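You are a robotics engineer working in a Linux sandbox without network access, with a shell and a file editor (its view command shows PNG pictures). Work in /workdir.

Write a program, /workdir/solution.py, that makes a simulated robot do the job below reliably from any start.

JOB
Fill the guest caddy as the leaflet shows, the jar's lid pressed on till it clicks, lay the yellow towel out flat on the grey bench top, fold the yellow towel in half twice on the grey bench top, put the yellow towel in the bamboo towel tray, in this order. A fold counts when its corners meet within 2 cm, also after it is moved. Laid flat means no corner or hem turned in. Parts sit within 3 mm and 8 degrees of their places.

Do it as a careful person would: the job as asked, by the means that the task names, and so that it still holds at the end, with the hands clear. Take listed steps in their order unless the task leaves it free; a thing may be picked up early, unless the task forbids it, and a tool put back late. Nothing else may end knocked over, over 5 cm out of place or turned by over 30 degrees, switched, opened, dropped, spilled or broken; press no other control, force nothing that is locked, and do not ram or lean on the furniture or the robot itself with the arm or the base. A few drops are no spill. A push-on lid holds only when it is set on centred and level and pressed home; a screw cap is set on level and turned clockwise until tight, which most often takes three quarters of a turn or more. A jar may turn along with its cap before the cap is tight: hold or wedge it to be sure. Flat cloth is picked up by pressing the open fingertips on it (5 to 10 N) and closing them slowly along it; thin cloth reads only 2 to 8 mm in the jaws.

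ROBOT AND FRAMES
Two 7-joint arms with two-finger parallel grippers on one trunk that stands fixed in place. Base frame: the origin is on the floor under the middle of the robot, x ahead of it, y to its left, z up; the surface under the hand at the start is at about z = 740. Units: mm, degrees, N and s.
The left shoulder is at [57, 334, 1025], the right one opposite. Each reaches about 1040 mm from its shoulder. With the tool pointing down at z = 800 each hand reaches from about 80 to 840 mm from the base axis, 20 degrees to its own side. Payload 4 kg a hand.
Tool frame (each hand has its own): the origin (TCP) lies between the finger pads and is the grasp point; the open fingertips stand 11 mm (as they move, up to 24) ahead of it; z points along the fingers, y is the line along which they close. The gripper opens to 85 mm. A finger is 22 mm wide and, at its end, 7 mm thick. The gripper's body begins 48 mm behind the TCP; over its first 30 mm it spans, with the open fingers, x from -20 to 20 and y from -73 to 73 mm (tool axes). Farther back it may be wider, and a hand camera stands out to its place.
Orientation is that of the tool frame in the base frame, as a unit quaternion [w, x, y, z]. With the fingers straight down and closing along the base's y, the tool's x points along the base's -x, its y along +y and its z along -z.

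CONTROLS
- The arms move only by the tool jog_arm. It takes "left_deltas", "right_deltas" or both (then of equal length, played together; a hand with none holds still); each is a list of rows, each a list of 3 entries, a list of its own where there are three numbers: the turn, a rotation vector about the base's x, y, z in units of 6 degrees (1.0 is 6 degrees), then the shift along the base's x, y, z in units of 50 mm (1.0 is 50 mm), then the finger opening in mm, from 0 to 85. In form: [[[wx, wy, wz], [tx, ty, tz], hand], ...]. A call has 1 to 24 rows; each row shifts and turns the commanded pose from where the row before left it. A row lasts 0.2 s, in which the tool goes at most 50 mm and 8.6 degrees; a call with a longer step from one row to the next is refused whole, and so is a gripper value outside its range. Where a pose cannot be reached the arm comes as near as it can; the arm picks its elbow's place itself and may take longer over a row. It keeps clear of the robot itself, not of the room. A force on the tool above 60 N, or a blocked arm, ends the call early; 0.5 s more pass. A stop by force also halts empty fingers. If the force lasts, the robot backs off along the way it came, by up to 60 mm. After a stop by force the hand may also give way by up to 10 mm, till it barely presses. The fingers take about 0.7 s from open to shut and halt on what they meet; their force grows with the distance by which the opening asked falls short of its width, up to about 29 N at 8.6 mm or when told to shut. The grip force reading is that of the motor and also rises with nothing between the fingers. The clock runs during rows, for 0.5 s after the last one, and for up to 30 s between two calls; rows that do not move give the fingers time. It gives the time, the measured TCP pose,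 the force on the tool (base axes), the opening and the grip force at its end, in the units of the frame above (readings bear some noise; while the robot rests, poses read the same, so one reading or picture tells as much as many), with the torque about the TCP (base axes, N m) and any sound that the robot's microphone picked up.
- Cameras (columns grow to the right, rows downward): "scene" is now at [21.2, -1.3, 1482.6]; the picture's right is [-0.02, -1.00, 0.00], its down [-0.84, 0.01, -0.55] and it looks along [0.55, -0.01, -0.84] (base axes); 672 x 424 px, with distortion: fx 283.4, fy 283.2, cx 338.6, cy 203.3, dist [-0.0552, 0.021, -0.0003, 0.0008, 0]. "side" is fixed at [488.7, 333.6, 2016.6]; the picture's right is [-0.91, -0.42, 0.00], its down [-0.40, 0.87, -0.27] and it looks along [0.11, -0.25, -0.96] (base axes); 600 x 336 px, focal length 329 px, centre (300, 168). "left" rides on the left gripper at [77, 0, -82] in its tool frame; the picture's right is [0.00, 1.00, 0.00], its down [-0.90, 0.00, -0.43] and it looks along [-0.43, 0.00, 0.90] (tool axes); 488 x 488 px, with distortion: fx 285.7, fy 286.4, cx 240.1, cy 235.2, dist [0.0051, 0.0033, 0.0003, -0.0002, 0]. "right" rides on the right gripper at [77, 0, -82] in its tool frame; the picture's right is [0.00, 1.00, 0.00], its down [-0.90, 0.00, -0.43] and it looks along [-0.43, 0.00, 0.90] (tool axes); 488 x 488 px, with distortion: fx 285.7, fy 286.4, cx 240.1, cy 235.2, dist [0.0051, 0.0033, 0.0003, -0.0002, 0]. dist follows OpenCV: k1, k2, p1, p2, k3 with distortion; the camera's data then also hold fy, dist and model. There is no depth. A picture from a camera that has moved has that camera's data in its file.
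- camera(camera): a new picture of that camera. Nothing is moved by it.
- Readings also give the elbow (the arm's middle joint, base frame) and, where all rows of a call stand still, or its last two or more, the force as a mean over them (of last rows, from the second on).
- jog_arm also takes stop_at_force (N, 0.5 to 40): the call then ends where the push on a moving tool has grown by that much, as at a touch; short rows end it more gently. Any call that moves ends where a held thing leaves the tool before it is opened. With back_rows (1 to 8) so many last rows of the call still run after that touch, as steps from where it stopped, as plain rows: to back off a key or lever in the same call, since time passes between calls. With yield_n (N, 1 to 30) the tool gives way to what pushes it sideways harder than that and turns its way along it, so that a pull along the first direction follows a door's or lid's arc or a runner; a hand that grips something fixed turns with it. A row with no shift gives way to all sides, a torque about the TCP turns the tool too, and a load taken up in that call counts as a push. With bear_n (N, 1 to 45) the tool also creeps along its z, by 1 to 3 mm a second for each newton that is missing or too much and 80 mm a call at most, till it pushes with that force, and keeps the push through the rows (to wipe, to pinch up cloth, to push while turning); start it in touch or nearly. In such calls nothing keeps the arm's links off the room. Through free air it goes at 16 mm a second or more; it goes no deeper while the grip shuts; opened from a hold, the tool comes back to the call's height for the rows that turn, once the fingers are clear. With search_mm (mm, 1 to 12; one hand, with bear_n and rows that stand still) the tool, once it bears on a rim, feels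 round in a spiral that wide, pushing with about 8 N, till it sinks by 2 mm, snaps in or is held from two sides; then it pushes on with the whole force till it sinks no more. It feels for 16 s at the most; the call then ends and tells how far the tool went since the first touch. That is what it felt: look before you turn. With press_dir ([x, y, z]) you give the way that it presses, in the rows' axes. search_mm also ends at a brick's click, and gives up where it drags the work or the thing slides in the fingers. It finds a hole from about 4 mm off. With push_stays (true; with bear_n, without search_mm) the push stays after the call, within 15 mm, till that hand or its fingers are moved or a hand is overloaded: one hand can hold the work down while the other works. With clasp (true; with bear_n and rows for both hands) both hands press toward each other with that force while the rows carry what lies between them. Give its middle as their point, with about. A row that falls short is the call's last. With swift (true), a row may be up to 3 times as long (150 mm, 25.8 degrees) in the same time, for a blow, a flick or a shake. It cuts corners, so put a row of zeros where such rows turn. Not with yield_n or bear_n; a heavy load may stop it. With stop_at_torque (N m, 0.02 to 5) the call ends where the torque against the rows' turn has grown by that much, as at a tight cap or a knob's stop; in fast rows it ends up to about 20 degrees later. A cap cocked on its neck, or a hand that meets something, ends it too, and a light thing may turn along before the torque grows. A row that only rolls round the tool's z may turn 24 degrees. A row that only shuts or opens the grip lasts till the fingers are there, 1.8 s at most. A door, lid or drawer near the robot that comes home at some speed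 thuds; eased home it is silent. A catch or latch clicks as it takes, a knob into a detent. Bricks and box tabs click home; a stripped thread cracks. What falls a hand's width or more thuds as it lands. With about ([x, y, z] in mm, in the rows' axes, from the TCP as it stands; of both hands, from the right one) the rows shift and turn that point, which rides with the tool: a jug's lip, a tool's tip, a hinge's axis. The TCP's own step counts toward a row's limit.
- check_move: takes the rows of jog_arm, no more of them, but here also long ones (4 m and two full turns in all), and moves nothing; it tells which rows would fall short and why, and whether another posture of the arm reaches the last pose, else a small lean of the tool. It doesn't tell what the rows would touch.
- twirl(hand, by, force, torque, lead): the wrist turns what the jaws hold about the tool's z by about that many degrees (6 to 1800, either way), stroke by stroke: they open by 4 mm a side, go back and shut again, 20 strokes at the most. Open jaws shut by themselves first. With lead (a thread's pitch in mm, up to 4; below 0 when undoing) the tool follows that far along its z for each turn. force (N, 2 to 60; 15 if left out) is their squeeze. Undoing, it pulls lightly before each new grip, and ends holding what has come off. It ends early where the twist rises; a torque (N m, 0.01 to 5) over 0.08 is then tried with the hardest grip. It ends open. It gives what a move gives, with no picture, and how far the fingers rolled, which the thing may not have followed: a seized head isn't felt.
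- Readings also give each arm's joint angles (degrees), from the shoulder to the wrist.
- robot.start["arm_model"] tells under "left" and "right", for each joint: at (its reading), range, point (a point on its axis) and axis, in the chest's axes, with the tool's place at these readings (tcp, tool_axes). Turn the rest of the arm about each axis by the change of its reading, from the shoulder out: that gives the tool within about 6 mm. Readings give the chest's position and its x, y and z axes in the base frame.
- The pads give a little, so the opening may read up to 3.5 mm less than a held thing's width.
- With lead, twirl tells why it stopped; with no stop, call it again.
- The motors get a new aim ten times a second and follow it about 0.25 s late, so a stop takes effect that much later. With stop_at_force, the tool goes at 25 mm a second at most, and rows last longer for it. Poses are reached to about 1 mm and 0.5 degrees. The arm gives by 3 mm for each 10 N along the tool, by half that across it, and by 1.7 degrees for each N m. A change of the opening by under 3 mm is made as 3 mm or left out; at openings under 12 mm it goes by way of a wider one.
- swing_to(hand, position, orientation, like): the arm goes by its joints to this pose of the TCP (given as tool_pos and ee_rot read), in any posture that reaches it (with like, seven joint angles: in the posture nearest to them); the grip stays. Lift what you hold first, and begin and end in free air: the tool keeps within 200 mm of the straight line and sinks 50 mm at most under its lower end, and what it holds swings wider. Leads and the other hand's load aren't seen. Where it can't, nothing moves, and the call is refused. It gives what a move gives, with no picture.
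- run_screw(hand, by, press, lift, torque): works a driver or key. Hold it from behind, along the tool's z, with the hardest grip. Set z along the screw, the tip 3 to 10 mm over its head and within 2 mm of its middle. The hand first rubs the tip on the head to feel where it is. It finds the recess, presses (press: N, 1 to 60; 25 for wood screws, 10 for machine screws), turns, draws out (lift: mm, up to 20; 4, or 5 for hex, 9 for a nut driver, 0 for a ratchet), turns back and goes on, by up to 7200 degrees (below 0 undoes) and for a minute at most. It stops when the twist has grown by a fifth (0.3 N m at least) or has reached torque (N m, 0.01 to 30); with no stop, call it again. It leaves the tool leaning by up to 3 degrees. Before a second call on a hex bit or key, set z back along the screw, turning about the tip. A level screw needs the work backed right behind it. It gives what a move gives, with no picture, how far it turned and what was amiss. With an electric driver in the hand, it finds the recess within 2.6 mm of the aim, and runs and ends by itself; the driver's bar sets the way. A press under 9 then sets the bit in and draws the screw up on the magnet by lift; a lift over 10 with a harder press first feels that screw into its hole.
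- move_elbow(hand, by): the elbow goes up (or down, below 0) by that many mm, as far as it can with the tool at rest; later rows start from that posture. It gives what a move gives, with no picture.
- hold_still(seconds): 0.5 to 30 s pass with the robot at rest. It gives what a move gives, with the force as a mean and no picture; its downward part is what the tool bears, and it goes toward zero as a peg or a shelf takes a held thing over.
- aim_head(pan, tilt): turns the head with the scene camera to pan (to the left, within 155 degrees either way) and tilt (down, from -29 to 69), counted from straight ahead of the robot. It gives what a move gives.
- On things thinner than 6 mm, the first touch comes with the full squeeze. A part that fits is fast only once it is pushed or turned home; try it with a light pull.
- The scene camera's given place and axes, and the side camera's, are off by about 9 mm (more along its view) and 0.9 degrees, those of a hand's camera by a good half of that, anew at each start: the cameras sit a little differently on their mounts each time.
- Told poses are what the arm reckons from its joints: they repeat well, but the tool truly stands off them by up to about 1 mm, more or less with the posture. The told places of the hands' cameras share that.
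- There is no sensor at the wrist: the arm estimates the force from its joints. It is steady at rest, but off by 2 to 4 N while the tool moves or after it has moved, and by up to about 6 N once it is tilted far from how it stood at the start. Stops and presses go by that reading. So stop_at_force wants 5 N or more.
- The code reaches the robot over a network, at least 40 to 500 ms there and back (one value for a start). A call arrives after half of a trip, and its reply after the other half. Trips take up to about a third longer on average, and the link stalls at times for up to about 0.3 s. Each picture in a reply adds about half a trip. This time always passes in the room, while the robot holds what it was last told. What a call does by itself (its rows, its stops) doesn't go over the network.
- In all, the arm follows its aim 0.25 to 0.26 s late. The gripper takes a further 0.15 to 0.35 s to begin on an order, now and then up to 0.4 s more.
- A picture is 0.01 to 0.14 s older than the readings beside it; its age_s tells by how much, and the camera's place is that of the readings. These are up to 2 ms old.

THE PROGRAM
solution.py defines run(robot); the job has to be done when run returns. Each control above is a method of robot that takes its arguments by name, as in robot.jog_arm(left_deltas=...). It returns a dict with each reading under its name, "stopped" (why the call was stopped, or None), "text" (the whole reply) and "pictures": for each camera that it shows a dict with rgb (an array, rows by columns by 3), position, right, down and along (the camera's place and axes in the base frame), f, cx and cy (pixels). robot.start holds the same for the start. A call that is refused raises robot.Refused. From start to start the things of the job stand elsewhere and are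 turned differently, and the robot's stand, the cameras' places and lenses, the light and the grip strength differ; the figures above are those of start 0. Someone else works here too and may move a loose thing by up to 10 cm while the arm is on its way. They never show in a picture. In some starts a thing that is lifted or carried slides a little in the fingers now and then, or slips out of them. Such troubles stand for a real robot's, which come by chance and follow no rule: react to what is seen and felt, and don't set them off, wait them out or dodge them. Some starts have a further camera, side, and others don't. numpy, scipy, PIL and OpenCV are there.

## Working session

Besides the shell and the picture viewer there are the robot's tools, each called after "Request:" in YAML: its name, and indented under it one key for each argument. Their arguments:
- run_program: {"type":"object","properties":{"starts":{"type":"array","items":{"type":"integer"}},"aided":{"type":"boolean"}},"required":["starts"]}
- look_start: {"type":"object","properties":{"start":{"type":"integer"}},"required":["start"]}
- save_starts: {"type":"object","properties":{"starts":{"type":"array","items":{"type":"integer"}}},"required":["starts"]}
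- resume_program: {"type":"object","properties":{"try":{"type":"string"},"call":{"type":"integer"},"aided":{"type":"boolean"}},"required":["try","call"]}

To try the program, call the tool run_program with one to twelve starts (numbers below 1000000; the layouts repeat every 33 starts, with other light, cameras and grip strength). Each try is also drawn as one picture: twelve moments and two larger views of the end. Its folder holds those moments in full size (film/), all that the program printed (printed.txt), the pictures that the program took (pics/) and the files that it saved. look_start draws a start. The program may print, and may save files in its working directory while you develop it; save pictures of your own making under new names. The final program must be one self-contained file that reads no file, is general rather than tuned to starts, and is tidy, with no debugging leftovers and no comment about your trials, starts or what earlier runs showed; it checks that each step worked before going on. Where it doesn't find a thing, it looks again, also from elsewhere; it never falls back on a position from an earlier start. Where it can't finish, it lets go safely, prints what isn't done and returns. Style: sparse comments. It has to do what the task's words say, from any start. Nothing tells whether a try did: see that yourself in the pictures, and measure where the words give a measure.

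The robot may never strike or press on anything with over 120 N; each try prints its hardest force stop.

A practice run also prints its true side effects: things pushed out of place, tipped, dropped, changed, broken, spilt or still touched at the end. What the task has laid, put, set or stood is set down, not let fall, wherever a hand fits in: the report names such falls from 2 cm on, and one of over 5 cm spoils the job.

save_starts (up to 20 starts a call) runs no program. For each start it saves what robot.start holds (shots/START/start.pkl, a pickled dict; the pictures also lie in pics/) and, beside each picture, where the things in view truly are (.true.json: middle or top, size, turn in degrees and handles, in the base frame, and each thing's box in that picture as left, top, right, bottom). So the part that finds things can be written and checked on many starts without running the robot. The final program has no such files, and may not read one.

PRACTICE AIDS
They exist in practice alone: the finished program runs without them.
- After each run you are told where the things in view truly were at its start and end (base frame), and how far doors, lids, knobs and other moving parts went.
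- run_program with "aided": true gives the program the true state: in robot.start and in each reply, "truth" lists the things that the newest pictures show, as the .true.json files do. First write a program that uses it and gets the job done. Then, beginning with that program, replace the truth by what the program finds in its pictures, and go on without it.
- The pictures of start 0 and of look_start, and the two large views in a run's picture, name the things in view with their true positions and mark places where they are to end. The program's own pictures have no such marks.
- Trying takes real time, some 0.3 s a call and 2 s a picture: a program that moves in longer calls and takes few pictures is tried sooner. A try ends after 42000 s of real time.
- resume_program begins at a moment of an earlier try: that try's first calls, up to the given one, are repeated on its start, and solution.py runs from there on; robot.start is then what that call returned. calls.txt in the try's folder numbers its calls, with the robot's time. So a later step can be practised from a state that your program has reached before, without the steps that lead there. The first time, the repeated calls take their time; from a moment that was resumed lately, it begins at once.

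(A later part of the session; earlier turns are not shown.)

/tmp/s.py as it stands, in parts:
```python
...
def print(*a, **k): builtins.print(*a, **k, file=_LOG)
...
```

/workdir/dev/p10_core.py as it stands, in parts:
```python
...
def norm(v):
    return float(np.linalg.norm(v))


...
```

Request:
run_program:
  starts: [300,309,313,314,321,322,324,325,326,327,328,329]

```text
start 300: the program ran to its end; ended at 606 s after 307 calls; force stops 0; side effects: none; picture: runs/074_start300/film.png
truly, at the start (base frame, mm): walnut guest caddy middle [503.0, 121.0, 753.0], turned -66.0 degrees; green shampoo bottle middle [734.0, 358.0, 786.0], turned -88.0 degrees; yellow conditioner bottle middle [731.0, 448.0, 786.0], turned -88.0 degrees; blue shower gel bottle middle [735.0, 313.0, 786.0], turned -88.0 degrees; pink body milk bottle middle [732.0, 403.0, 786.0], turned -88.0 degrees; cotton pad jar middle [673.0, 402.0, 769.0], turned -17.0 degrees; white tumbler middle [665.0, 331.0, 785.0], turned -88.0 degrees; guest soap dish middle [529.0, 410.0, 754.0], turned -88.0 degrees; lavender soap bar middle [595.0, 419.0, 758.0], turned -88.0 degrees; wooden jar lid middle [595.0, 329.0, 754.0], turned -88.0 degrees; yellow towel middle [712.0, -177.0, 762.0], its own corners [[684.0, -70.0, 744.0], [633.0, -192.0, 748.0], [611.0, -315.0, 744.0], [739.0, -98.0, 785.0]], 26% lying open; grey bench top top [600.0, -60.0, 740.0], turned -90.0 degrees; bamboo towel tray top [630.0, -500.0, 746.0], turned -90.0 degrees; cream toiletries tray middle [628.0, 375.0, 746.0], turned -88.0 degrees; guest caddy leaflet middle [888.0, 131.0, 873.0], turned -89.0 degrees
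truly, at the end (base frame, mm): walnut guest caddy middle [503.0, 121.0, 753.0], turned -66.0 degrees; green shampoo bottle middle [542.0, 204.0, 788.0], turned -79.0 degrees; yellow conditioner bottle middle [559.0, 168.0, 788.0], turned -65.0 degrees; blue shower gel bottle middle [575.0, 131.0, 788.0], turned -110.0 degrees; pink body milk bottle middle [591.0, 94.0, 788.0], turned -66.0 degrees; cotton pad jar middle [495.0, 160.0, 771.0], turned -52.0 degrees; white tumbler middle [526.0, 88.0, 787.0], turned -94.0 degrees; guest soap dish middle [448.0, 97.0, 756.0], turned -66.0 degrees; lavender soap bar middle [447.0, 97.0, 765.0], turned -67.0 degrees; wooden jar lid middle [495.0, 160.0, 796.0], turned -79.0 degrees; yellow towel middle [618.0, -501.0, 758.0], its own corners [[526.0, -435.0, 749.0], [519.0, -442.0, 766.0], [525.0, -424.0, 763.0], [528.0, -427.0, 757.0]], 28% lying open; grey bench top top [600.0, -60.0, 740.0], turned -90.0 degrees; bamboo towel tray top [630.0, -500.0, 746.0], turned -90.0 degrees; bamboo towel tray middle [630.0, -500.0, 754.0], turned -90.0 degrees; cream toiletries tray middle [628.0, 375.0, 746.0], turned -88.0 degrees
All steps are done; the towel's top layer stops about 12 mm short of the corner.

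start 309: the program ran to its end; ended at 949 s after 365 calls; force stops 0; side effects: none; picture: runs/074_start309/film.png
truly, at the start (base frame, mm): walnut guest caddy middle [607.0, 97.0, 753.0], turned -125.0 degrees; green shampoo bottle middle [727.0, 360.0, 786.0], turned -88.0 degrees; yellow conditioner bottle middle [724.0, 450.0, 786.0], turned -88.0 degrees; blue shower gel bottle middle [729.0, 315.0, 786.0], turned -88.0 degrees; pink body milk bottle middle [725.0, 405.0, 786.0], turned -88.0 degrees; cotton pad jar middle [654.0, 427.0, 769.0], turned -88.0 degrees; white tumbler middle [658.0, 332.0, 785.0], turned -88.0 degrees; guest soap dish middle [522.0, 410.0, 754.0], turned -88.0 degrees; lavender soap bar middle [588.0, 420.0, 758.0], turned -88.0 degrees; wooden jar lid middle [588.0, 330.0, 754.0], turned -88.0 degrees; yellow towel middle [692.0, -171.0, 763.0], its own corners [[646.0, -72.0, 744.0], [621.0, -200.0, 746.0], [619.0, -315.0, 746.0], [708.0, -84.0, 789.0]], 25% lying open; grey bench top top [600.0, -60.0, 740.0], turned -90.0 degrees; bamboo towel tray top [630.0, -500.0, 746.0], turned -90.0 degrees; cream toiletries tray middle [621.0, 376.0, 746.0], turned -88.0 degrees; bamboo towel tray middle [630.0, -500.0, 754.0], turned -90.0 degrees
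truly, at the end (base frame, mm): walnut guest caddy middle [610.0, 99.0, 753.0], turned -127.0 degrees; green shampoo bottle middle [702.0, 105.0, 788.0], turned -125.0 degrees; yellow conditioner bottle middle [678.0, 73.0, 788.0], turned -127.0 degrees; blue shower gel bottle middle [654.0, 41.0, 788.0], turned -64.0 degrees; pink body milk bottle middle [629.0, 9.0, 788.0], turned -94.0 degrees; cotton pad jar middle [641.0, 126.0, 771.0], turned -134.0 degrees; white tumbler middle [592.0, 63.0, 787.0], turned -110.0 degrees; guest soap dish middle [562.0, 135.0, 756.0], turned -127.0 degrees; lavender soap bar middle [562.0, 135.0, 765.0], turned -127.0 degrees; wooden jar lid middle [641.0, 126.0, 796.0], turned -116.0 degrees; yellow towel middle [632.0, -498.0, 757.0], its own corners [[543.0, -431.0, 749.0], [542.0, -437.0, 771.0], [545.0, -416.0, 760.0], [538.0, -417.0, 754.0]], 28% lying open; grey bench top top [600.0, -60.0, 740.0], turned -90.0 degrees; bamboo towel tray top [630.0, -500.0, 746.0], turned -90.0 degrees; bamboo towel tray middle [630.0, -500.0, 754.0], turned -90.0 degrees; cream toiletries tray middle [621.0, 376.0, 746.0], turned -88.0 degrees
All steps are done; the towel's top layer stops about 19 mm short of the corner.

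start 313: the program ran to its end; ended at 1154 s after 466 calls; force stops 0; side effects: none; picture: runs/074_start313/film.png
truly, at the start (base frame, mm): walnut guest caddy middle [661.0, 36.0, 753.0], turned -7.0 degrees; green shampoo bottle middle [775.0, 300.0, 786.0], turned -90.0 degrees; yellow conditioner bottle middle [775.0, 390.0, 786.0], turned -90.0 degrees; blue shower gel bottle middle [775.0, 255.0, 786.0], turned -90.0 degrees; pink body milk bottle middle [775.0, 345.0, 786.0], turned -90.0 degrees; cotton pad jar middle [705.0, 370.0, 769.0], turned -90.0 degrees; white tumbler middle [705.0, 275.0, 785.0], turned -90.0 degrees; guest soap dish middle [572.0, 358.0, 754.0], turned -90.0 degrees; lavender soap bar middle [638.0, 365.0, 758.0], turned -90.0 degrees; wooden jar lid middle [635.0, 275.0, 754.0], turned -90.0 degrees; yellow towel middle [690.0, -209.0, 761.0], its own corners [[676.0, -97.0, 746.0], [591.0, -193.0, 759.0], [571.0, -324.0, 746.0], [766.0, -149.0, 763.0]], 26% lying open; grey bench top top [650.0, -110.0, 740.0], turned -90.0 degrees; bamboo towel tray top [680.0, -550.0, 746.0], turned -90.0 degrees; cream toiletries tray middle [670.0, 320.0, 746.0], turned -90.0 degrees
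truly, at the end (base frame, mm): walnut guest caddy middle [661.0, 36.0, 753.0], turned -7.0 degrees; green shampoo bottle middle [610.0, 113.0, 788.0], turned -110.0 degrees; yellow conditioner bottle middle [650.0, 108.0, 788.0], turned -142.0 degrees; blue shower gel bottle middle [689.0, 103.0, 788.0], turned -98.0 degrees; pink body milk bottle middle [729.0, 98.0, 788.0], turned -148.0 degrees; cotton pad jar middle [623.0, 47.0, 771.0], turned -81.0 degrees; white tumbler middle [702.0, 40.0, 787.0], turned -97.0 degrees; guest soap dish middle [662.0, -24.0, 760.0], turned 173.0 degrees; lavender soap bar middle [664.0, -27.0, 768.0], turned 176.0 degrees; wooden jar lid middle [623.0, 47.0, 796.0], turned -82.0 degrees; yellow towel middle [684.0, -549.0, 757.0], its own corners [[591.0, -474.0, 762.0], [590.0, -475.0, 752.0], [587.0, -486.0, 749.0], [587.0, -494.0, 767.0]], 27% lying open; grey bench top top [650.0, -110.0, 740.0], turned -90.0 degrees; bamboo towel tray top [680.0, -550.0, 746.0], turned -90.0 degrees; bamboo towel tray middle [680.0, -550.0, 754.0], turned -90.0 degrees; cream toiletries tray middle [670.0, 320.0, 746.0], turned -90.0 degrees
All steps are done; the towel's top layer stops about 18 mm short of the corner.

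start 314: the program ran to its end; ended at 774 s after 342 calls; force stops 0; side effects: none; picture: runs/074_start314/film.png
truly, at the start (base frame, mm): walnut guest caddy middle [551.0, 49.0, 753.0], turned 47.0 degrees; green shampoo bottle middle [725.0, 300.0, 786.0], turned -90.0 degrees; yellow conditioner bottle middle [725.0, 390.0, 786.0], turned -90.0 degrees; blue shower gel bottle middle [725.0, 255.0, 786.0], turned -90.0 degrees; pink body milk bottle middle [725.0, 345.0, 786.0], turned -90.0 degrees; cotton pad jar middle [653.0, 348.0, 769.0], turned 110.0 degrees; white tumbler middle [655.0, 275.0, 785.0], turned -90.0 degrees; guest soap dish middle [522.0, 358.0, 754.0], turned -90.0 degrees; lavender soap bar middle [588.0, 365.0, 758.0], turned -90.0 degrees; wooden jar lid middle [585.0, 275.0, 754.0], turned -90.0 degrees; yellow towel middle [618.0, -215.0, 763.0], its own corners [[589.0, -106.0, 745.0], [543.0, -225.0, 748.0], [525.0, -352.0, 748.0], [639.0, -129.0, 785.0]], 25% lying open; grey bench top top [600.0, -110.0, 740.0], turned -90.0 degrees; bamboo towel tray top [630.0, -550.0, 746.0], turned -90.0 degrees; cream toiletries tray middle [620.0, 320.0, 746.0], turned -90.0 degrees
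truly, at the end (base frame, mm): walnut guest caddy middle [551.0, 49.0, 753.0], turned 47.0 degrees; green shampoo bottle middle [460.0, 52.0, 788.0], turned -90.0 degrees; yellow conditioner bottle middle [487.0, 81.0, 788.0], turned -120.0 degrees; blue shower gel bottle middle [514.0, 112.0, 788.0], turned -58.0 degrees; pink body milk bottle middle [540.0, 140.0, 788.0], turned -88.0 degrees; cotton pad jar middle [519.0, 25.0, 771.0], turned 111.0 degrees; white tumbler middle [573.0, 84.0, 787.0], turned -88.0 degrees; guest soap dish middle [595.0, 9.0, 756.0], turned 48.0 degrees; lavender soap bar middle [595.0, 10.0, 765.0], turned -133.0 degrees; wooden jar lid middle [519.0, 25.0, 796.0], turned -88.0 degrees; yellow towel middle [625.0, -550.0, 757.0], its own corners [[539.0, -476.0, 749.0], [541.0, -483.0, 766.0], [540.0, -464.0, 761.0], [537.0, -465.0, 755.0]], 27% lying open; grey bench top top [600.0, -110.0, 740.0], turned -90.0 degrees; bamboo towel tray top [630.0, -550.0, 746.0], turned -90.0 degrees; bamboo towel tray middle [630.0, -550.0, 754.0], turned -90.0 degrees; cream toiletries tray middle [620.0, 320.0, 746.0], turned -90.0 degrees
All steps are done; the towel's top layer stops about 15 mm short of the corner.

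start 321: the program ran to its end; ended at 722 s after 300 calls; force stops 0; side effects: none; picture: runs/074_start321/film.png
truly, at the start (base frame, mm): walnut guest caddy middle [612.0, 196.0, 753.0], turned 156.0 degrees; green shampoo bottle middle [722.0, 460.0, 786.0], turned -94.0 degrees; yellow conditioner bottle middle [729.0, 549.0, 786.0], turned -94.0 degrees; blue shower gel bottle middle [719.0, 415.0, 786.0], turned -94.0 degrees; pink body milk bottle middle [725.0, 504.0, 786.0], turned -94.0 degrees; cotton pad jar middle [657.0, 534.0, 769.0], turned -94.0 degrees; white tumbler middle [651.0, 439.0, 785.0], turned -94.0 degrees; guest soap dish middle [524.0, 531.0, 754.0], turned -94.0 degrees; lavender soap bar middle [590.0, 534.0, 758.0], turned -94.0 degrees; wooden jar lid middle [581.0, 444.0, 754.0], turned -94.0 degrees; yellow towel middle [595.0, -55.0, 762.0], its own corners [[536.0, 37.0, 745.0], [525.0, -99.0, 756.0], [544.0, -215.0, 744.0], [601.0, 28.0, 771.0]], 26% lying open; grey bench top top [600.0, 40.0, 740.0], turned -90.0 degrees; bamboo towel tray top [630.0, -400.0, 746.0], turned -90.0 degrees; cream toiletries tray middle [619.0, 487.0, 746.0], turned -94.0 degrees
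truly, at the end (base frame, mm): walnut guest caddy middle [611.0, 194.0, 753.0], turned 156.0 degrees; green shampoo bottle middle [638.0, 107.0, 788.0], turned -104.0 degrees; yellow conditioner bottle middle [602.0, 123.0, 788.0], turned -179.0 degrees; blue shower gel bottle middle [565.0, 139.0, 788.0], turned -113.0 degrees; pink body milk bottle middle [529.0, 155.0, 788.0], turned -13.0 degrees; cotton pad jar middle [646.0, 171.0, 771.0], turned -103.0 degrees; white tumbler middle [573.0, 204.0, 787.0], turned -95.0 degrees; guest soap dish middle [637.0, 249.0, 756.0], turned 156.0 degrees; lavender soap bar middle [637.0, 251.0, 765.0], turned -24.0 degrees; wooden jar lid middle [646.0, 171.0, 796.0], turned -109.0 degrees; yellow towel middle [635.0, -395.0, 759.0], its own corners [[544.0, -333.0, 749.0], [535.0, -328.0, 765.0], [542.0, -322.0, 759.0], [546.0, -316.0, 755.0]], 28% lying open; grey bench top top [600.0, 40.0, 740.0], turned -90.0 degrees; bamboo towel tray top [630.0, -400.0, 746.0], turned -90.0 degrees; bamboo towel tray middle [630.0, -400.0, 754.0], turned -90.0 degrees; cream toiletries tray middle [619.0, 487.0, 746.0], turned -94.0 degrees
All steps are done; the towel's top layer stops about 8 mm short of the corner.

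start 322: the program ran to its end; ended at 623 s after 312 calls; force stops 0; side effects: none; picture: runs/074_start322/film.png
truly, at the start (base frame, mm): walnut guest caddy middle [599.0, 209.0, 753.0], turned -174.0 degrees; green shampoo bottle middle [731.0, 456.0, 786.0], turned -96.0 degrees; yellow conditioner bottle middle [740.0, 545.0, 786.0], turned -96.0 degrees; blue shower gel bottle middle [727.0, 411.0, 786.0], turned -96.0 degrees; pink body milk bottle middle [736.0, 501.0, 786.0], turned -96.0 degrees; cotton pad jar middle [668.0, 532.0, 769.0], turned -96.0 degrees; white tumbler middle [659.0, 438.0, 785.0], turned -96.0 degrees; guest soap dish middle [535.0, 533.0, 754.0], turned -96.0 degrees; lavender soap bar middle [601.0, 534.0, 758.0], turned -96.0 degrees; wooden jar lid middle [590.0, 444.0, 754.0], turned -96.0 degrees; yellow towel middle [625.0, -55.0, 762.0], its own corners [[639.0, 47.0, 743.0], [532.0, -24.0, 768.0], [486.0, -137.0, 744.0], [702.0, -7.0, 753.0]], 26% lying open; grey bench top top [600.0, 40.0, 740.0], turned -90.0 degrees; bamboo towel tray top [630.0, -400.0, 746.0], turned -90.0 degrees; cream toiletries tray middle [629.0, 486.0, 746.0], turned -96.0 degrees; bamboo towel tray middle [630.0, -400.0, 754.0], turned -90.0 degrees; guest caddy leaflet middle [895.0, 239.0, 873.0], turned -91.0 degrees
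truly, at the end (base frame, mm): walnut guest caddy middle [598.0, 209.0, 753.0], turned -174.0 degrees; green shampoo bottle middle [665.0, 145.0, 788.0], turned -164.0 degrees; yellow conditioner bottle middle [624.0, 141.0, 788.0], turned -165.0 degrees; blue shower gel bottle middle [586.0, 136.0, 788.0], turned -105.0 degrees; pink body milk bottle middle [545.0, 133.0, 788.0], turned -104.0 degrees; cotton pad jar middle [639.0, 204.0, 771.0], turned -75.0 degrees; white tumbler middle [559.0, 196.0, 787.0], turned -90.0 degrees; guest soap dish middle [591.0, 268.0, 756.0], turned -174.0 degrees; lavender soap bar middle [592.0, 268.0, 765.0], turned 6.0 degrees; wooden jar lid middle [639.0, 204.0, 796.0], turned -104.0 degrees; yellow towel middle [635.0, -398.0, 759.0], its own corners [[549.0, -334.0, 749.0], [532.0, -344.0, 764.0], [542.0, -324.0, 759.0], [543.0, -326.0, 754.0]], 27% lying open; grey bench top top [600.0, 40.0, 740.0], turned -90.0 degrees; bamboo towel tray top [630.0, -400.0, 746.0], turned -90.0 degrees; bamboo towel tray middle [630.0, -400.0, 754.0], turned -90.0 degrees; cream toiletries tray middle [629.0, 486.0, 746.0], turned -96.0 degrees
All steps are done; the towel's top layer stops about 13 mm short of the corner.

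start 324: the program ran to its end; ended at 1046 s after 416 calls; force stops 2, the hardest at 72 N; side effects: none; picture: runs/074_start324/film.png
truly, at the start (base frame, mm): walnut guest caddy middle [651.0, 117.0, 753.0], turned -7.0 degrees; green shampoo bottle middle [734.0, 369.0, 786.0], turned -86.0 degrees; yellow conditioner bottle middle [729.0, 459.0, 786.0], turned -86.0 degrees; blue shower gel bottle middle [737.0, 324.0, 786.0], turned -86.0 degrees; pink body milk bottle middle [732.0, 414.0, 786.0], turned -86.0 degrees; cotton pad jar middle [660.0, 434.0, 769.0], turned -86.0 degrees; white tumbler middle [666.0, 339.0, 785.0], turned -86.0 degrees; guest soap dish middle [528.0, 414.0, 754.0], turned -86.0 degrees; lavender soap bar middle [594.0, 425.0, 758.0], turned -86.0 degrees; wooden jar lid middle [596.0, 335.0, 754.0], turned -86.0 degrees; yellow towel middle [631.0, -152.0, 763.0], its own corners [[605.0, -42.0, 744.0], [553.0, -164.0, 752.0], [526.0, -274.0, 747.0], [659.0, -61.0, 781.0]], 26% lying open; grey bench top top [600.0, -60.0, 740.0], turned -90.0 degrees; bamboo towel tray top [630.0, -500.0, 746.0], turned -90.0 degrees; cream toiletries tray middle [628.0, 382.0, 746.0], turned -86.0 degrees; guest caddy leaflet middle [897.0, 181.0, 873.0], turned -91.0 degrees
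truly, at the end (base frame, mm): walnut guest caddy middle [652.0, 116.0, 753.0], turned -7.0 degrees; green shampoo bottle middle [602.0, 194.0, 788.0], turned -48.0 degrees; yellow conditioner bottle middle [642.0, 189.0, 788.0], turned -4.0 degrees; blue shower gel bottle middle [681.0, 183.0, 788.0], turned -108.0 degrees; pink body milk bottle middle [720.0, 179.0, 788.0], turned -139.0 degrees; white tumbler middle [694.0, 120.0, 787.0], turned -93.0 degrees; guest soap dish middle [644.0, 57.0, 756.0], turned -7.0 degrees; lavender soap bar middle [644.0, 57.0, 765.0], turned -7.0 degrees; wooden jar lid middle [614.0, 129.0, 796.0], turned -86.0 degrees; yellow towel middle [379.0, -373.0, 753.0], its own corners [[321.0, -282.0, 743.0], [301.0, -302.0, 759.0], [325.0, -268.0, 757.0], [314.0, -272.0, 743.0]], 28% lying open; grey bench top top [600.0, -60.0, 740.0], turned -90.0 degrees; bamboo towel tray top [587.0, -485.0, 746.0], turned -60.0 degrees; bamboo towel tray middle [587.0, -485.0, 754.0], turned -60.0 degrees; cream toiletries tray middle [628.0, 382.0, 746.0], turned -86.0 degrees
Not done: putting the towel in the tray (the towel is not all in the tray).

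start 325: the program ran to its end; ended at 601 s after 306 calls; force stops 0; side effects: none; picture: runs/074_start325/film.png
truly, at the start (base frame, mm): walnut guest caddy middle [597.0, 126.0, 753.0], turned -162.0 degrees; green shampoo bottle middle [733.0, 356.0, 786.0], turned -94.0 degrees; yellow conditioner bottle middle [739.0, 446.0, 786.0], turned -94.0 degrees; blue shower gel bottle middle [730.0, 311.0, 786.0], turned -94.0 degrees; pink body milk bottle middle [736.0, 401.0, 786.0], turned -94.0 degrees; cotton pad jar middle [668.0, 431.0, 769.0], turned -94.0 degrees; white tumbler middle [661.0, 336.0, 785.0], turned -94.0 degrees; guest soap dish middle [535.0, 429.0, 754.0], turned -94.0 degrees; lavender soap bar middle [601.0, 431.0, 758.0], turned -94.0 degrees; wooden jar lid middle [591.0, 342.0, 754.0], turned -94.0 degrees; yellow towel middle [642.0, -145.0, 762.0], its own corners [[629.0, -34.0, 743.0], [558.0, -147.0, 747.0], [532.0, -267.0, 747.0], [682.0, -56.0, 778.0]], 26% lying open; grey bench top top [600.0, -60.0, 740.0], turned -90.0 degrees; bamboo towel tray top [630.0, -500.0, 746.0], turned -90.0 degrees; cream toiletries tray middle [630.0, 384.0, 746.0], turned -94.0 degrees; guest caddy leaflet middle [890.0, 140.0, 873.0], turned -90.0 degrees; bamboo towel tray middle [630.0, -500.0, 754.0], turned -90.0 degrees
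truly, at the end (base frame, mm): walnut guest caddy middle [598.0, 126.0, 753.0], turned -162.0 degrees; green shampoo bottle middle [677.0, 77.0, 788.0], turned -151.0 degrees; yellow conditioner bottle middle [638.0, 65.0, 788.0], turned -166.0 degrees; blue shower gel bottle middle [600.0, 53.0, 788.0], turned -106.0 degrees; pink body milk bottle middle [562.0, 41.0, 788.0], turned -106.0 degrees; cotton pad jar middle [639.0, 130.0, 771.0], turned -62.0 degrees; white tumbler middle [562.0, 106.0, 787.0], turned -91.0 degrees; guest soap dish middle [579.0, 184.0, 756.0], turned 18.0 degrees; lavender soap bar middle [580.0, 183.0, 765.0], turned -162.0 degrees; wooden jar lid middle [639.0, 130.0, 796.0], turned -91.0 degrees; yellow towel middle [633.0, -498.0, 757.0], its own corners [[544.0, -431.0, 749.0], [533.0, -446.0, 769.0], [539.0, -423.0, 763.0], [542.0, -423.0, 753.0]], 28% lying open; grey bench top top [600.0, -60.0, 740.0], turned -90.0 degrees; bamboo towel tray top [630.0, -500.0, 746.0], turned -90.0 degrees; bamboo towel tray middle [630.0, -500.0, 754.0], turned -90.0 degrees; cream toiletries tray middle [630.0, 384.0, 746.0], turned -94.0 degrees
All steps are done; the towel's top layer stops about 23 mm short of the corner.

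start 326: the program ran to its end; ended at 949 s after 377 calls; force stops 0; side effects: none; picture: runs/074_start326/film.png
truly, at the start (base frame, mm): walnut guest caddy middle [601.0, 209.0, 753.0], turned 115.0 degrees; green shampoo bottle middle [725.0, 450.0, 786.0], turned -90.0 degrees; yellow conditioner bottle middle [725.0, 540.0, 786.0], turned -90.0 degrees; blue shower gel bottle middle [725.0, 405.0, 786.0], turned -90.0 degrees; pink body milk bottle middle [725.0, 495.0, 786.0], turned -90.0 degrees; cotton pad jar middle [655.0, 520.0, 769.0], turned -90.0 degrees; white tumbler middle [655.0, 425.0, 785.0], turned -90.0 degrees; guest soap dish middle [522.0, 508.0, 754.0], turned -90.0 degrees; lavender soap bar middle [588.0, 515.0, 758.0], turned -90.0 degrees; wooden jar lid middle [585.0, 425.0, 754.0], turned -90.0 degrees; yellow towel middle [633.0, -72.0, 761.0], its own corners [[612.0, 36.0, 748.0], [543.0, -80.0, 747.0], [532.0, -205.0, 746.0], [667.0, 21.0, 766.0]], 26% lying open; grey bench top top [600.0, 40.0, 740.0], turned -90.0 degrees; bamboo towel tray top [630.0, -400.0, 746.0], turned -90.0 degrees; cream toiletries tray middle [620.0, 470.0, 746.0], turned -90.0 degrees
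truly, at the end (base frame, mm): walnut guest caddy middle [601.0, 209.0, 753.0], turned 115.0 degrees; green shampoo bottle middle [563.0, 125.0, 788.0], turned -95.0 degrees; yellow conditioner bottle middle [546.0, 162.0, 788.0], turned -53.0 degrees; blue shower gel bottle middle [530.0, 198.0, 788.0], turned -82.0 degrees; pink body milk bottle middle [513.0, 235.0, 788.0], turned -52.0 degrees; cotton pad jar middle [610.0, 170.0, 771.0], turned -95.0 degrees; white tumbler middle [577.0, 243.0, 787.0], turned -82.0 degrees; guest soap dish middle [656.0, 234.0, 756.0], turned -65.0 degrees; lavender soap bar middle [656.0, 234.0, 765.0], turned 115.0 degrees; wooden jar lid middle [610.0, 170.0, 796.0], turned -80.0 degrees; yellow towel middle [635.0, -398.0, 757.0], its own corners [[545.0, -333.0, 749.0], [533.0, -343.0, 766.0], [542.0, -322.0, 760.0], [542.0, -322.0, 754.0]], 28% lying open; grey bench top top [600.0, 40.0, 740.0], turned -90.0 degrees; bamboo towel tray top [630.0, -400.0, 746.0], turned -90.0 degrees; bamboo towel tray middle [630.0, -400.0, 754.0], turned -90.0 degrees; cream toiletries tray middle [620.0, 470.0, 746.0], turned -90.0 degrees
All steps are done; the towel's top layer stops about 14 mm short of the corner.

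start 327: the program ran to its end; ended at 836 s after 341 calls; force stops 0; side effects: none; picture: runs/074_start327/film.png
truly, at the start (base frame, mm): walnut guest caddy middle [524.0, 247.0, 753.0], turned -49.0 degrees; green shampoo bottle middle [725.0, 500.0, 786.0], turned -90.0 degrees; yellow conditioner bottle middle [725.0, 590.0, 786.0], turned -90.0 degrees; blue shower gel bottle middle [725.0, 455.0, 786.0], turned -90.0 degrees; pink body milk bottle middle [725.0, 545.0, 786.0], turned -90.0 degrees; cotton pad jar middle [658.0, 582.0, 769.0], turned -144.0 degrees; white tumbler middle [655.0, 475.0, 785.0], turned -90.0 degrees; guest soap dish middle [522.0, 558.0, 754.0], turned -90.0 degrees; lavender soap bar middle [588.0, 565.0, 758.0], turned -90.0 degrees; wooden jar lid middle [585.0, 475.0, 754.0], turned -90.0 degrees; yellow towel middle [623.0, -9.0, 761.0], its own corners [[597.0, 97.0, 745.0], [530.0, -27.0, 782.0], [521.0, -131.0, 745.0], [658.0, 84.0, 759.0]], 26% lying open; grey bench top top [600.0, 90.0, 740.0], turned -90.0 degrees; bamboo towel tray top [630.0, -350.0, 746.0], turned -90.0 degrees; cream toiletries tray middle [620.0, 520.0, 746.0], turned -90.0 degrees
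truly, at the end (base frame, mm): walnut guest caddy middle [525.0, 247.0, 753.0], turned -49.0 degrees; green shampoo bottle middle [538.0, 338.0, 788.0], turned -78.0 degrees; yellow conditioner bottle middle [565.0, 307.0, 788.0], turned -49.0 degrees; blue shower gel bottle middle [592.0, 278.0, 788.0], turned -103.0 degrees; pink body milk bottle middle [618.0, 247.0, 788.0], turned -31.0 degrees; cotton pad jar middle [504.0, 282.0, 771.0], turned -132.0 degrees; white tumbler middle [558.0, 222.0, 787.0], turned -93.0 degrees; guest soap dish middle [480.0, 207.0, 756.0], turned -50.0 degrees; lavender soap bar middle [479.0, 207.0, 765.0], turned -49.0 degrees; wooden jar lid middle [504.0, 282.0, 796.0], turned -78.0 degrees; yellow towel middle [637.0, -348.0, 758.0], its own corners [[545.0, -284.0, 749.0], [530.0, -297.0, 765.0], [542.0, -275.0, 764.0], [543.0, -280.0, 757.0]], 28% lying open; grey bench top top [600.0, 90.0, 740.0], turned -90.0 degrees; bamboo towel tray top [630.0, -350.0, 746.0], turned -90.0 degrees; bamboo towel tray middle [630.0, -350.0, 754.0], turned -90.0 degrees; cream toiletries tray middle [620.0, 520.0, 746.0], turned -90.0 degrees
All steps are done; the towel's top layer stops about 13 mm short of the corner.

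start 328: the program ran to its end; ended at 1086 s after 561 calls; force stops 0; side effects: none; picture: runs/074_start328/film.png
truly, at the start (base frame, mm): walnut guest caddy middle [523.0, 94.0, 753.0], turned 28.0 degrees; green shampoo bottle middle [730.0, 366.0, 786.0], turned -88.0 degrees; yellow conditioner bottle middle [728.0, 456.0, 786.0], turned -88.0 degrees; blue shower gel bottle middle [732.0, 321.0, 786.0], turned -88.0 degrees; pink body milk bottle middle [729.0, 411.0, 786.0], turned -88.0 degrees; cotton pad jar middle [658.0, 434.0, 769.0], turned -88.0 degrees; white tumbler middle [661.0, 339.0, 785.0], turned -88.0 degrees; guest soap dish middle [526.0, 418.0, 754.0], turned -88.0 degrees; lavender soap bar middle [592.0, 427.0, 758.0], turned -88.0 degrees; wooden jar lid middle [591.0, 337.0, 754.0], turned -88.0 degrees; yellow towel middle [689.0, -174.0, 762.0], its own corners [[642.0, -73.0, 750.0], [616.0, -198.0, 746.0], [614.0, -325.0, 744.0], [716.0, -89.0, 775.0]], 26% lying open; grey bench top top [600.0, -60.0, 740.0], turned -90.0 degrees; bamboo towel tray top [630.0, -500.0, 746.0], turned -90.0 degrees; cream toiletries tray middle [625.0, 383.0, 746.0], turned -88.0 degrees; bamboo towel tray middle [630.0, -500.0, 754.0], turned -90.0 degrees
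truly, at the end (base frame, mm): walnut guest caddy middle [524.0, 94.0, 753.0], turned 28.0 degrees; green shampoo bottle middle [439.0, 127.0, 788.0], turned -15.0 degrees; yellow conditioner bottle middle [473.0, 146.0, 788.0], turned -136.0 degrees; blue shower gel bottle middle [509.0, 165.0, 788.0], turned -74.0 degrees; pink body milk bottle middle [543.0, 185.0, 788.0], turned -105.0 degrees; cotton pad jar middle [486.0, 82.0, 771.0], turned -76.0 degrees; white tumbler middle [556.0, 120.0, 787.0], turned -90.0 degrees; guest soap dish middle [552.0, 41.0, 756.0], turned 28.0 degrees; lavender soap bar middle [555.0, 42.0, 765.0], turned -152.0 degrees; wooden jar lid middle [486.0, 82.0, 796.0], turned -90.0 degrees; yellow towel middle [619.0, -498.0, 758.0], its own corners [[521.0, -437.0, 749.0], [529.0, -437.0, 766.0], [522.0, -423.0, 760.0], [523.0, -425.0, 754.0]], 28% lying open; grey bench top top [600.0, -60.0, 740.0], turned -90.0 degrees; bamboo towel tray top [630.0, -500.0, 746.0], turned -90.0 degrees; bamboo towel tray middle [630.0, -500.0, 754.0], turned -90.0 degrees; cream toiletries tray middle [625.0, 383.0, 746.0], turned -88.0 degrees
All steps are done; the towel's top layer stops about 11 mm short of the corner.

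start 329: the program ran to its end; ended at 688 s after 321 calls; force stops 0; side effects: none; picture: runs/074_start329/film.png
truly, at the start (base frame, mm): walnut guest caddy middle [568.0, 220.0, 753.0], turned 15.0 degrees; green shampoo bottle middle [722.0, 507.0, 786.0], turned -92.0 degrees; yellow conditioner bottle middle [725.0, 597.0, 786.0], turned -92.0 degrees; blue shower gel bottle middle [721.0, 462.0, 786.0], turned -92.0 degrees; pink body milk bottle middle [724.0, 552.0, 786.0], turned -92.0 degrees; cotton pad jar middle [654.0, 579.0, 769.0], turned -92.0 degrees; white tumbler middle [652.0, 484.0, 785.0], turned -92.0 degrees; guest soap dish middle [521.0, 571.0, 754.0], turned -92.0 degrees; lavender soap bar middle [587.0, 576.0, 758.0], turned -92.0 degrees; wooden jar lid middle [582.0, 486.0, 754.0], turned -92.0 degrees; yellow towel middle [644.0, 2.0, 763.0], its own corners [[642.0, 108.0, 743.0], [565.0, 6.0, 752.0], [513.0, -101.0, 745.0], [714.0, 50.0, 767.0]], 25% lying open; grey bench top top [600.0, 90.0, 740.0], turned -90.0 degrees; bamboo towel tray top [630.0, -350.0, 746.0], turned -90.0 degrees; bathroom door middle [-200.0, 778.0, 999.0], turned to 0.0 degrees (shut 0.0, open 100.0); bamboo towel tray middle [630.0, -350.0, 754.0], turned -90.0 degrees
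truly, at the end (base frame, mm): walnut guest caddy middle [564.0, 221.0, 753.0], turned 15.0 degrees; green shampoo bottle middle [489.0, 273.0, 788.0], turned -32.0 degrees; yellow conditioner bottle middle [528.0, 283.0, 788.0], turned -137.0 degrees; blue shower gel bottle middle [566.0, 293.0, 788.0], turned -92.0 degrees; pink body milk bottle middle [605.0, 303.0, 788.0], turned -93.0 degrees; cotton pad jar middle [525.0, 218.0, 771.0], turned -92.0 degrees; white tumbler middle [602.0, 238.0, 787.0], turned -91.0 degrees; guest soap dish middle [579.0, 163.0, 756.0], turned 15.0 degrees; lavender soap bar middle [580.0, 162.0, 765.0], turned -165.0 degrees; wooden jar lid middle [525.0, 218.0, 796.0], turned -92.0 degrees; yellow towel middle [620.0, -348.0, 758.0], its own corners [[532.0, -279.0, 749.0], [517.0, -295.0, 764.0], [526.0, -272.0, 760.0], [527.0, -275.0, 754.0]], 28% lying open; grey bench top top [600.0, 90.0, 740.0], turned -90.0 degrees; bamboo towel tray top [630.0, -350.0, 746.0], turned -90.0 degrees; bamboo towel tray middle [630.0, -350.0, 754.0], turned -90.0 degrees; cream toiletries tray middle [618.0, 530.0, 746.0], turned -92.0 degrees
truly, parts that move: bathroom door turns from 0 (shut) to 100 (open) degrees: 0 at the start, 0 to 0 on the way, 0 at the end
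All steps are done; the towel's top layer stops about 16 mm short of the corner.
```

```bash
cd /workdir; ls runs/074_start300; for d in runs/074_*; do stat -c '%y %n' $d/film.png; done; cat > dev/ends.py <<'E'
import numpy as np, itertools, sys
D={300:[[526,-435,749],[519,-442,766],[525,-424,763],[528,-427,757]],
309:[[543,-431,749],[542,-437,771],[545,-416,760],[538,-417,754]],
313:[[591,-474,762],[590,-475,752],[587,-486,749],[587,-494,767]],
314:[[539,-476,749],[541,-483,766],[540,-464,761],[537,-465,755]],
321:[[544,-333,749],[535,-328,765],[542,-322,759],[546,-316,755]],
322:[[549,-334,749],[532,-344,764],[542,-324,759],[543,-326,754]],
324:[[321,-282,743],[301,-302,759],[325,-268,757],[314,-272,743]],
325:[[544,-431,749],[533,-446,769],[539,-423,763],[542,-423,753]],
326:[[545,-333,749],[533,-343,766],[542,-322,760],[542,-322,754]],
327:[[545,-284,749],[530,-297,765],[542,-275,764],[543,-280,757]],
328:[[521,-437,749],[529,-437,766],[522,-423,760],[523,-425,754]],
329:[[532,-279,749],[517,-295,764],[526,-272,760],[527,-275,754]]}
for s,c in D.items():
    c=np.array(c,float); c=c[np.argsort(c[:,2])]
    P=lambda i,j:np.linalg.norm(c[i,:2]-c[j,:2])
    print(s,'max %.0f'%max(P(i,j) for i,j in itertools.combinations(range(4),2)),'| fold1 pairs %.0f %.0f'%(P(0,1),P(2,3)),'fold2 pairs %.0f %.0f'%(P(0,3),P(1,2)),'| rel',(c[1:,:2]-c[0,:2]).astype(int).tolist(), 'from mean %.0f'%np.linalg.norm(c[:,:2]-c[:,:2].mean(0),axis=1).max())
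E
python3 dev/ends.py
```

```text
calls.txt
film
film.png
pics
printed.txt
solution.py
1970-01-01 00:00:00.000000000 +0000 runs/074_start300/film.png
1970-01-01 00:00:00.000000000 +0000 runs/074_start309/film.png
1970-01-01 00:00:00.000000000 +0000 runs/074_start313/film.png
1970-01-01 00:00:00.000000000 +0000 runs/074_start314/film.png
1970-01-01 00:00:00.000000000 +0000 runs/074_start321/film.png
1970-01-01 00:00:00.000000000 +0000 runs/074_start322/film.png
1970-01-01 00:00:00.000000000 +0000 runs/074_start324/film.png
1970-01-01 00:00:00.000000000 +0000 runs/074_start325/film.png
1970-01-01 00:00:00.000000000 +0000 runs/074_start326/film.png
1970-01-01 00:00:00.000000000 +0000 runs/074_start327/film.png
1970-01-01 00:00:00.000000000 +0000 runs/074_start328/film.png
1970-01-01 00:00:00.000000000 +0000 runs/074_start329/film.png
300 max 19 | fold1 pairs 8 19 fold2 pairs 10 4 | rel [[2, 8], [-1, 11], [-7, -7]] from mean 11
309 max 21 | fold1 pairs 15 21 fold2 pairs 6 7 | rel [[-5, 14], [2, 15], [-1, -6]] from mean 12
313 max 20 | fold1 pairs 11 20 fold2 pairs 8 1 | rel [[3, 11], [4, 12], [0, -8]] from mean 12
314 max 19 | fold1 pairs 11 19 fold2 pairs 7 3 | rel [[-2, 11], [1, 12], [2, -7]] from mean 11
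321 max 17 | fold1 pairs 17 9 fold2 pairs 10 7 | rel [[2, 17], [-2, 11], [-9, 5]] from mean 10
322 max 22 | fold1 pairs 10 22 fold2 pairs 20 2 | rel [[-6, 8], [-7, 10], [-17, -10]] from mean 15
324 max 42 | fold1 pairs 12 42 fold2 pairs 28 12 | rel [[-7, 10], [4, 14], [-20, -20]] from mean 25
325 max 25 | fold1 pairs 8 24 fold2 pairs 19 3 | rel [[-2, 8], [-5, 8], [-11, -15]] from mean 17
326 max 23 | fold1 pairs 11 23 fold2 pairs 16 0 | rel [[-3, 11], [-3, 11], [-12, -10]] from mean 15
327 max 25 | fold1 pairs 4 25 fold2 pairs 20 5 | rel [[-2, 4], [-3, 9], [-15, -13]] from mean 16
328 max 16 | fold1 pairs 12 16 fold2 pairs 8 2 | rel [[2, 12], [1, 14], [8, 0]] from mean 8
329 max 25 | fold1 pairs 6 25 fold2 pairs 22 3 | rel [[-5, 4], [-6, 7], [-15, -16]] from mean 17
```

View /workdir/runs/074_start324/film.png

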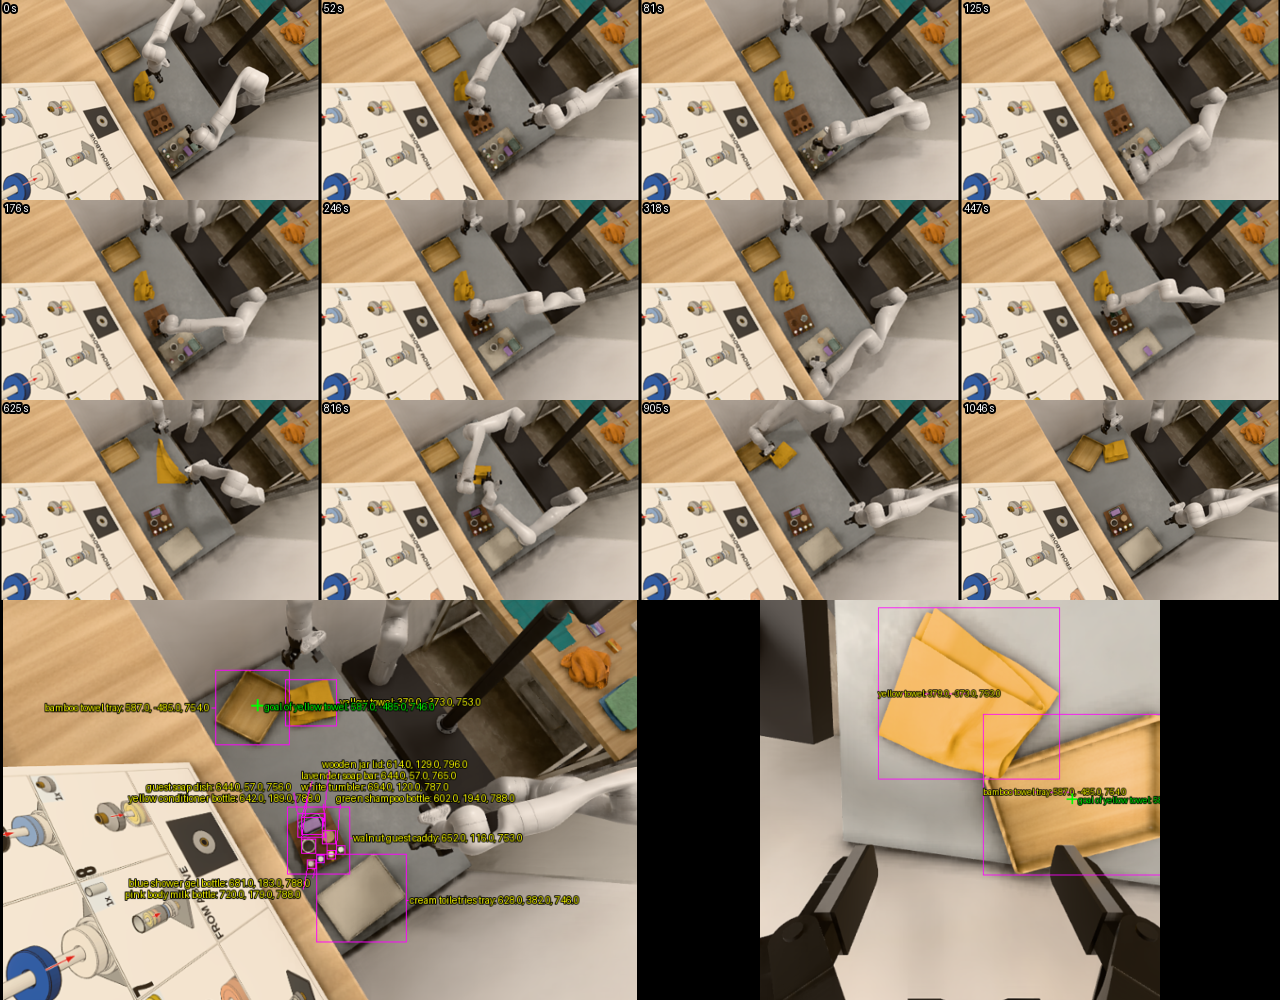

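```bash
cd /workdir; tail -n 95 runs/074_start324/calls.txt | cut -c1-150 | head -60; ls runs/074_start324/pics | grep png | tail -16
```

```text
322 834.1 s swing_to
323 836.8 s swing_to
324 841.4 s jog_arm
325 841.9 s camera
326 846.4 s jog_arm
327 847.0 s camera
328 852.3 s swing_to
329 856.2 s swing_to
330 857.8 s jog_arm
331 859.9 s jog_arm
332 862.1 s jog_arm
333 868.4 s jog_arm
334 873.4 s jog_arm
335 875.9 s jog_arm
336 878.9 s jog_arm
337 879.4 s camera
338 880.9 s jog_arm
339 881.3 s camera
340 885.2 s jog_arm
341 885.7 s camera
342 889.3 s jog_arm
343 889.7 s camera
344 893.5 s jog_arm
345 895.6 s jog_arm
346 897.2 s jog_arm
347 900.6 s jog_arm
348 902.2 s jog_arm
349 904.0 s jog_arm
350 905.3 s jog_arm
351 906.9 s jog_arm
352 910.3 s jog_arm
353 913.2 s jog_arm
354 915.8 s jog_arm
355 918.9 s jog_arm
356 919.3 s camera
357 921.0 s jog_arm
358 921.5 s camera
359 925.2 s jog_arm
360 925.7 s camera
361 929.2 s jog_arm
362 929.7 s camera
363 932.9 s jog_arm
364 935.1 s jog_arm
365 937.2 s jog_arm
366 940.0 s jog_arm
367 942.5 s jog_arm
368 945.2 s jog_arm
369 945.7 s camera
370 948.8 s jog_arm
371 951.7 s jog_arm
372 953.2 s jog_arm
373 956.6 s jog_arm
374 958.3 s jog_arm
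375 960.1 s jog_arm
376 961.5 s jog_arm
377 963.0 s jog_arm
378 966.4 s jog_arm
379 969.4 s jog_arm
380 971.9 s jog_arm
381 974.4 s jog_arm
391_right.png
393_right.png
407_right.png
409_right.png
411_right.png
413_right.png
420_right.png
434_right.png
436_right.png
438_right.png
440_right.png
447_right.png
461_right.png
463_right.png
465_right.png
467_right.png
```

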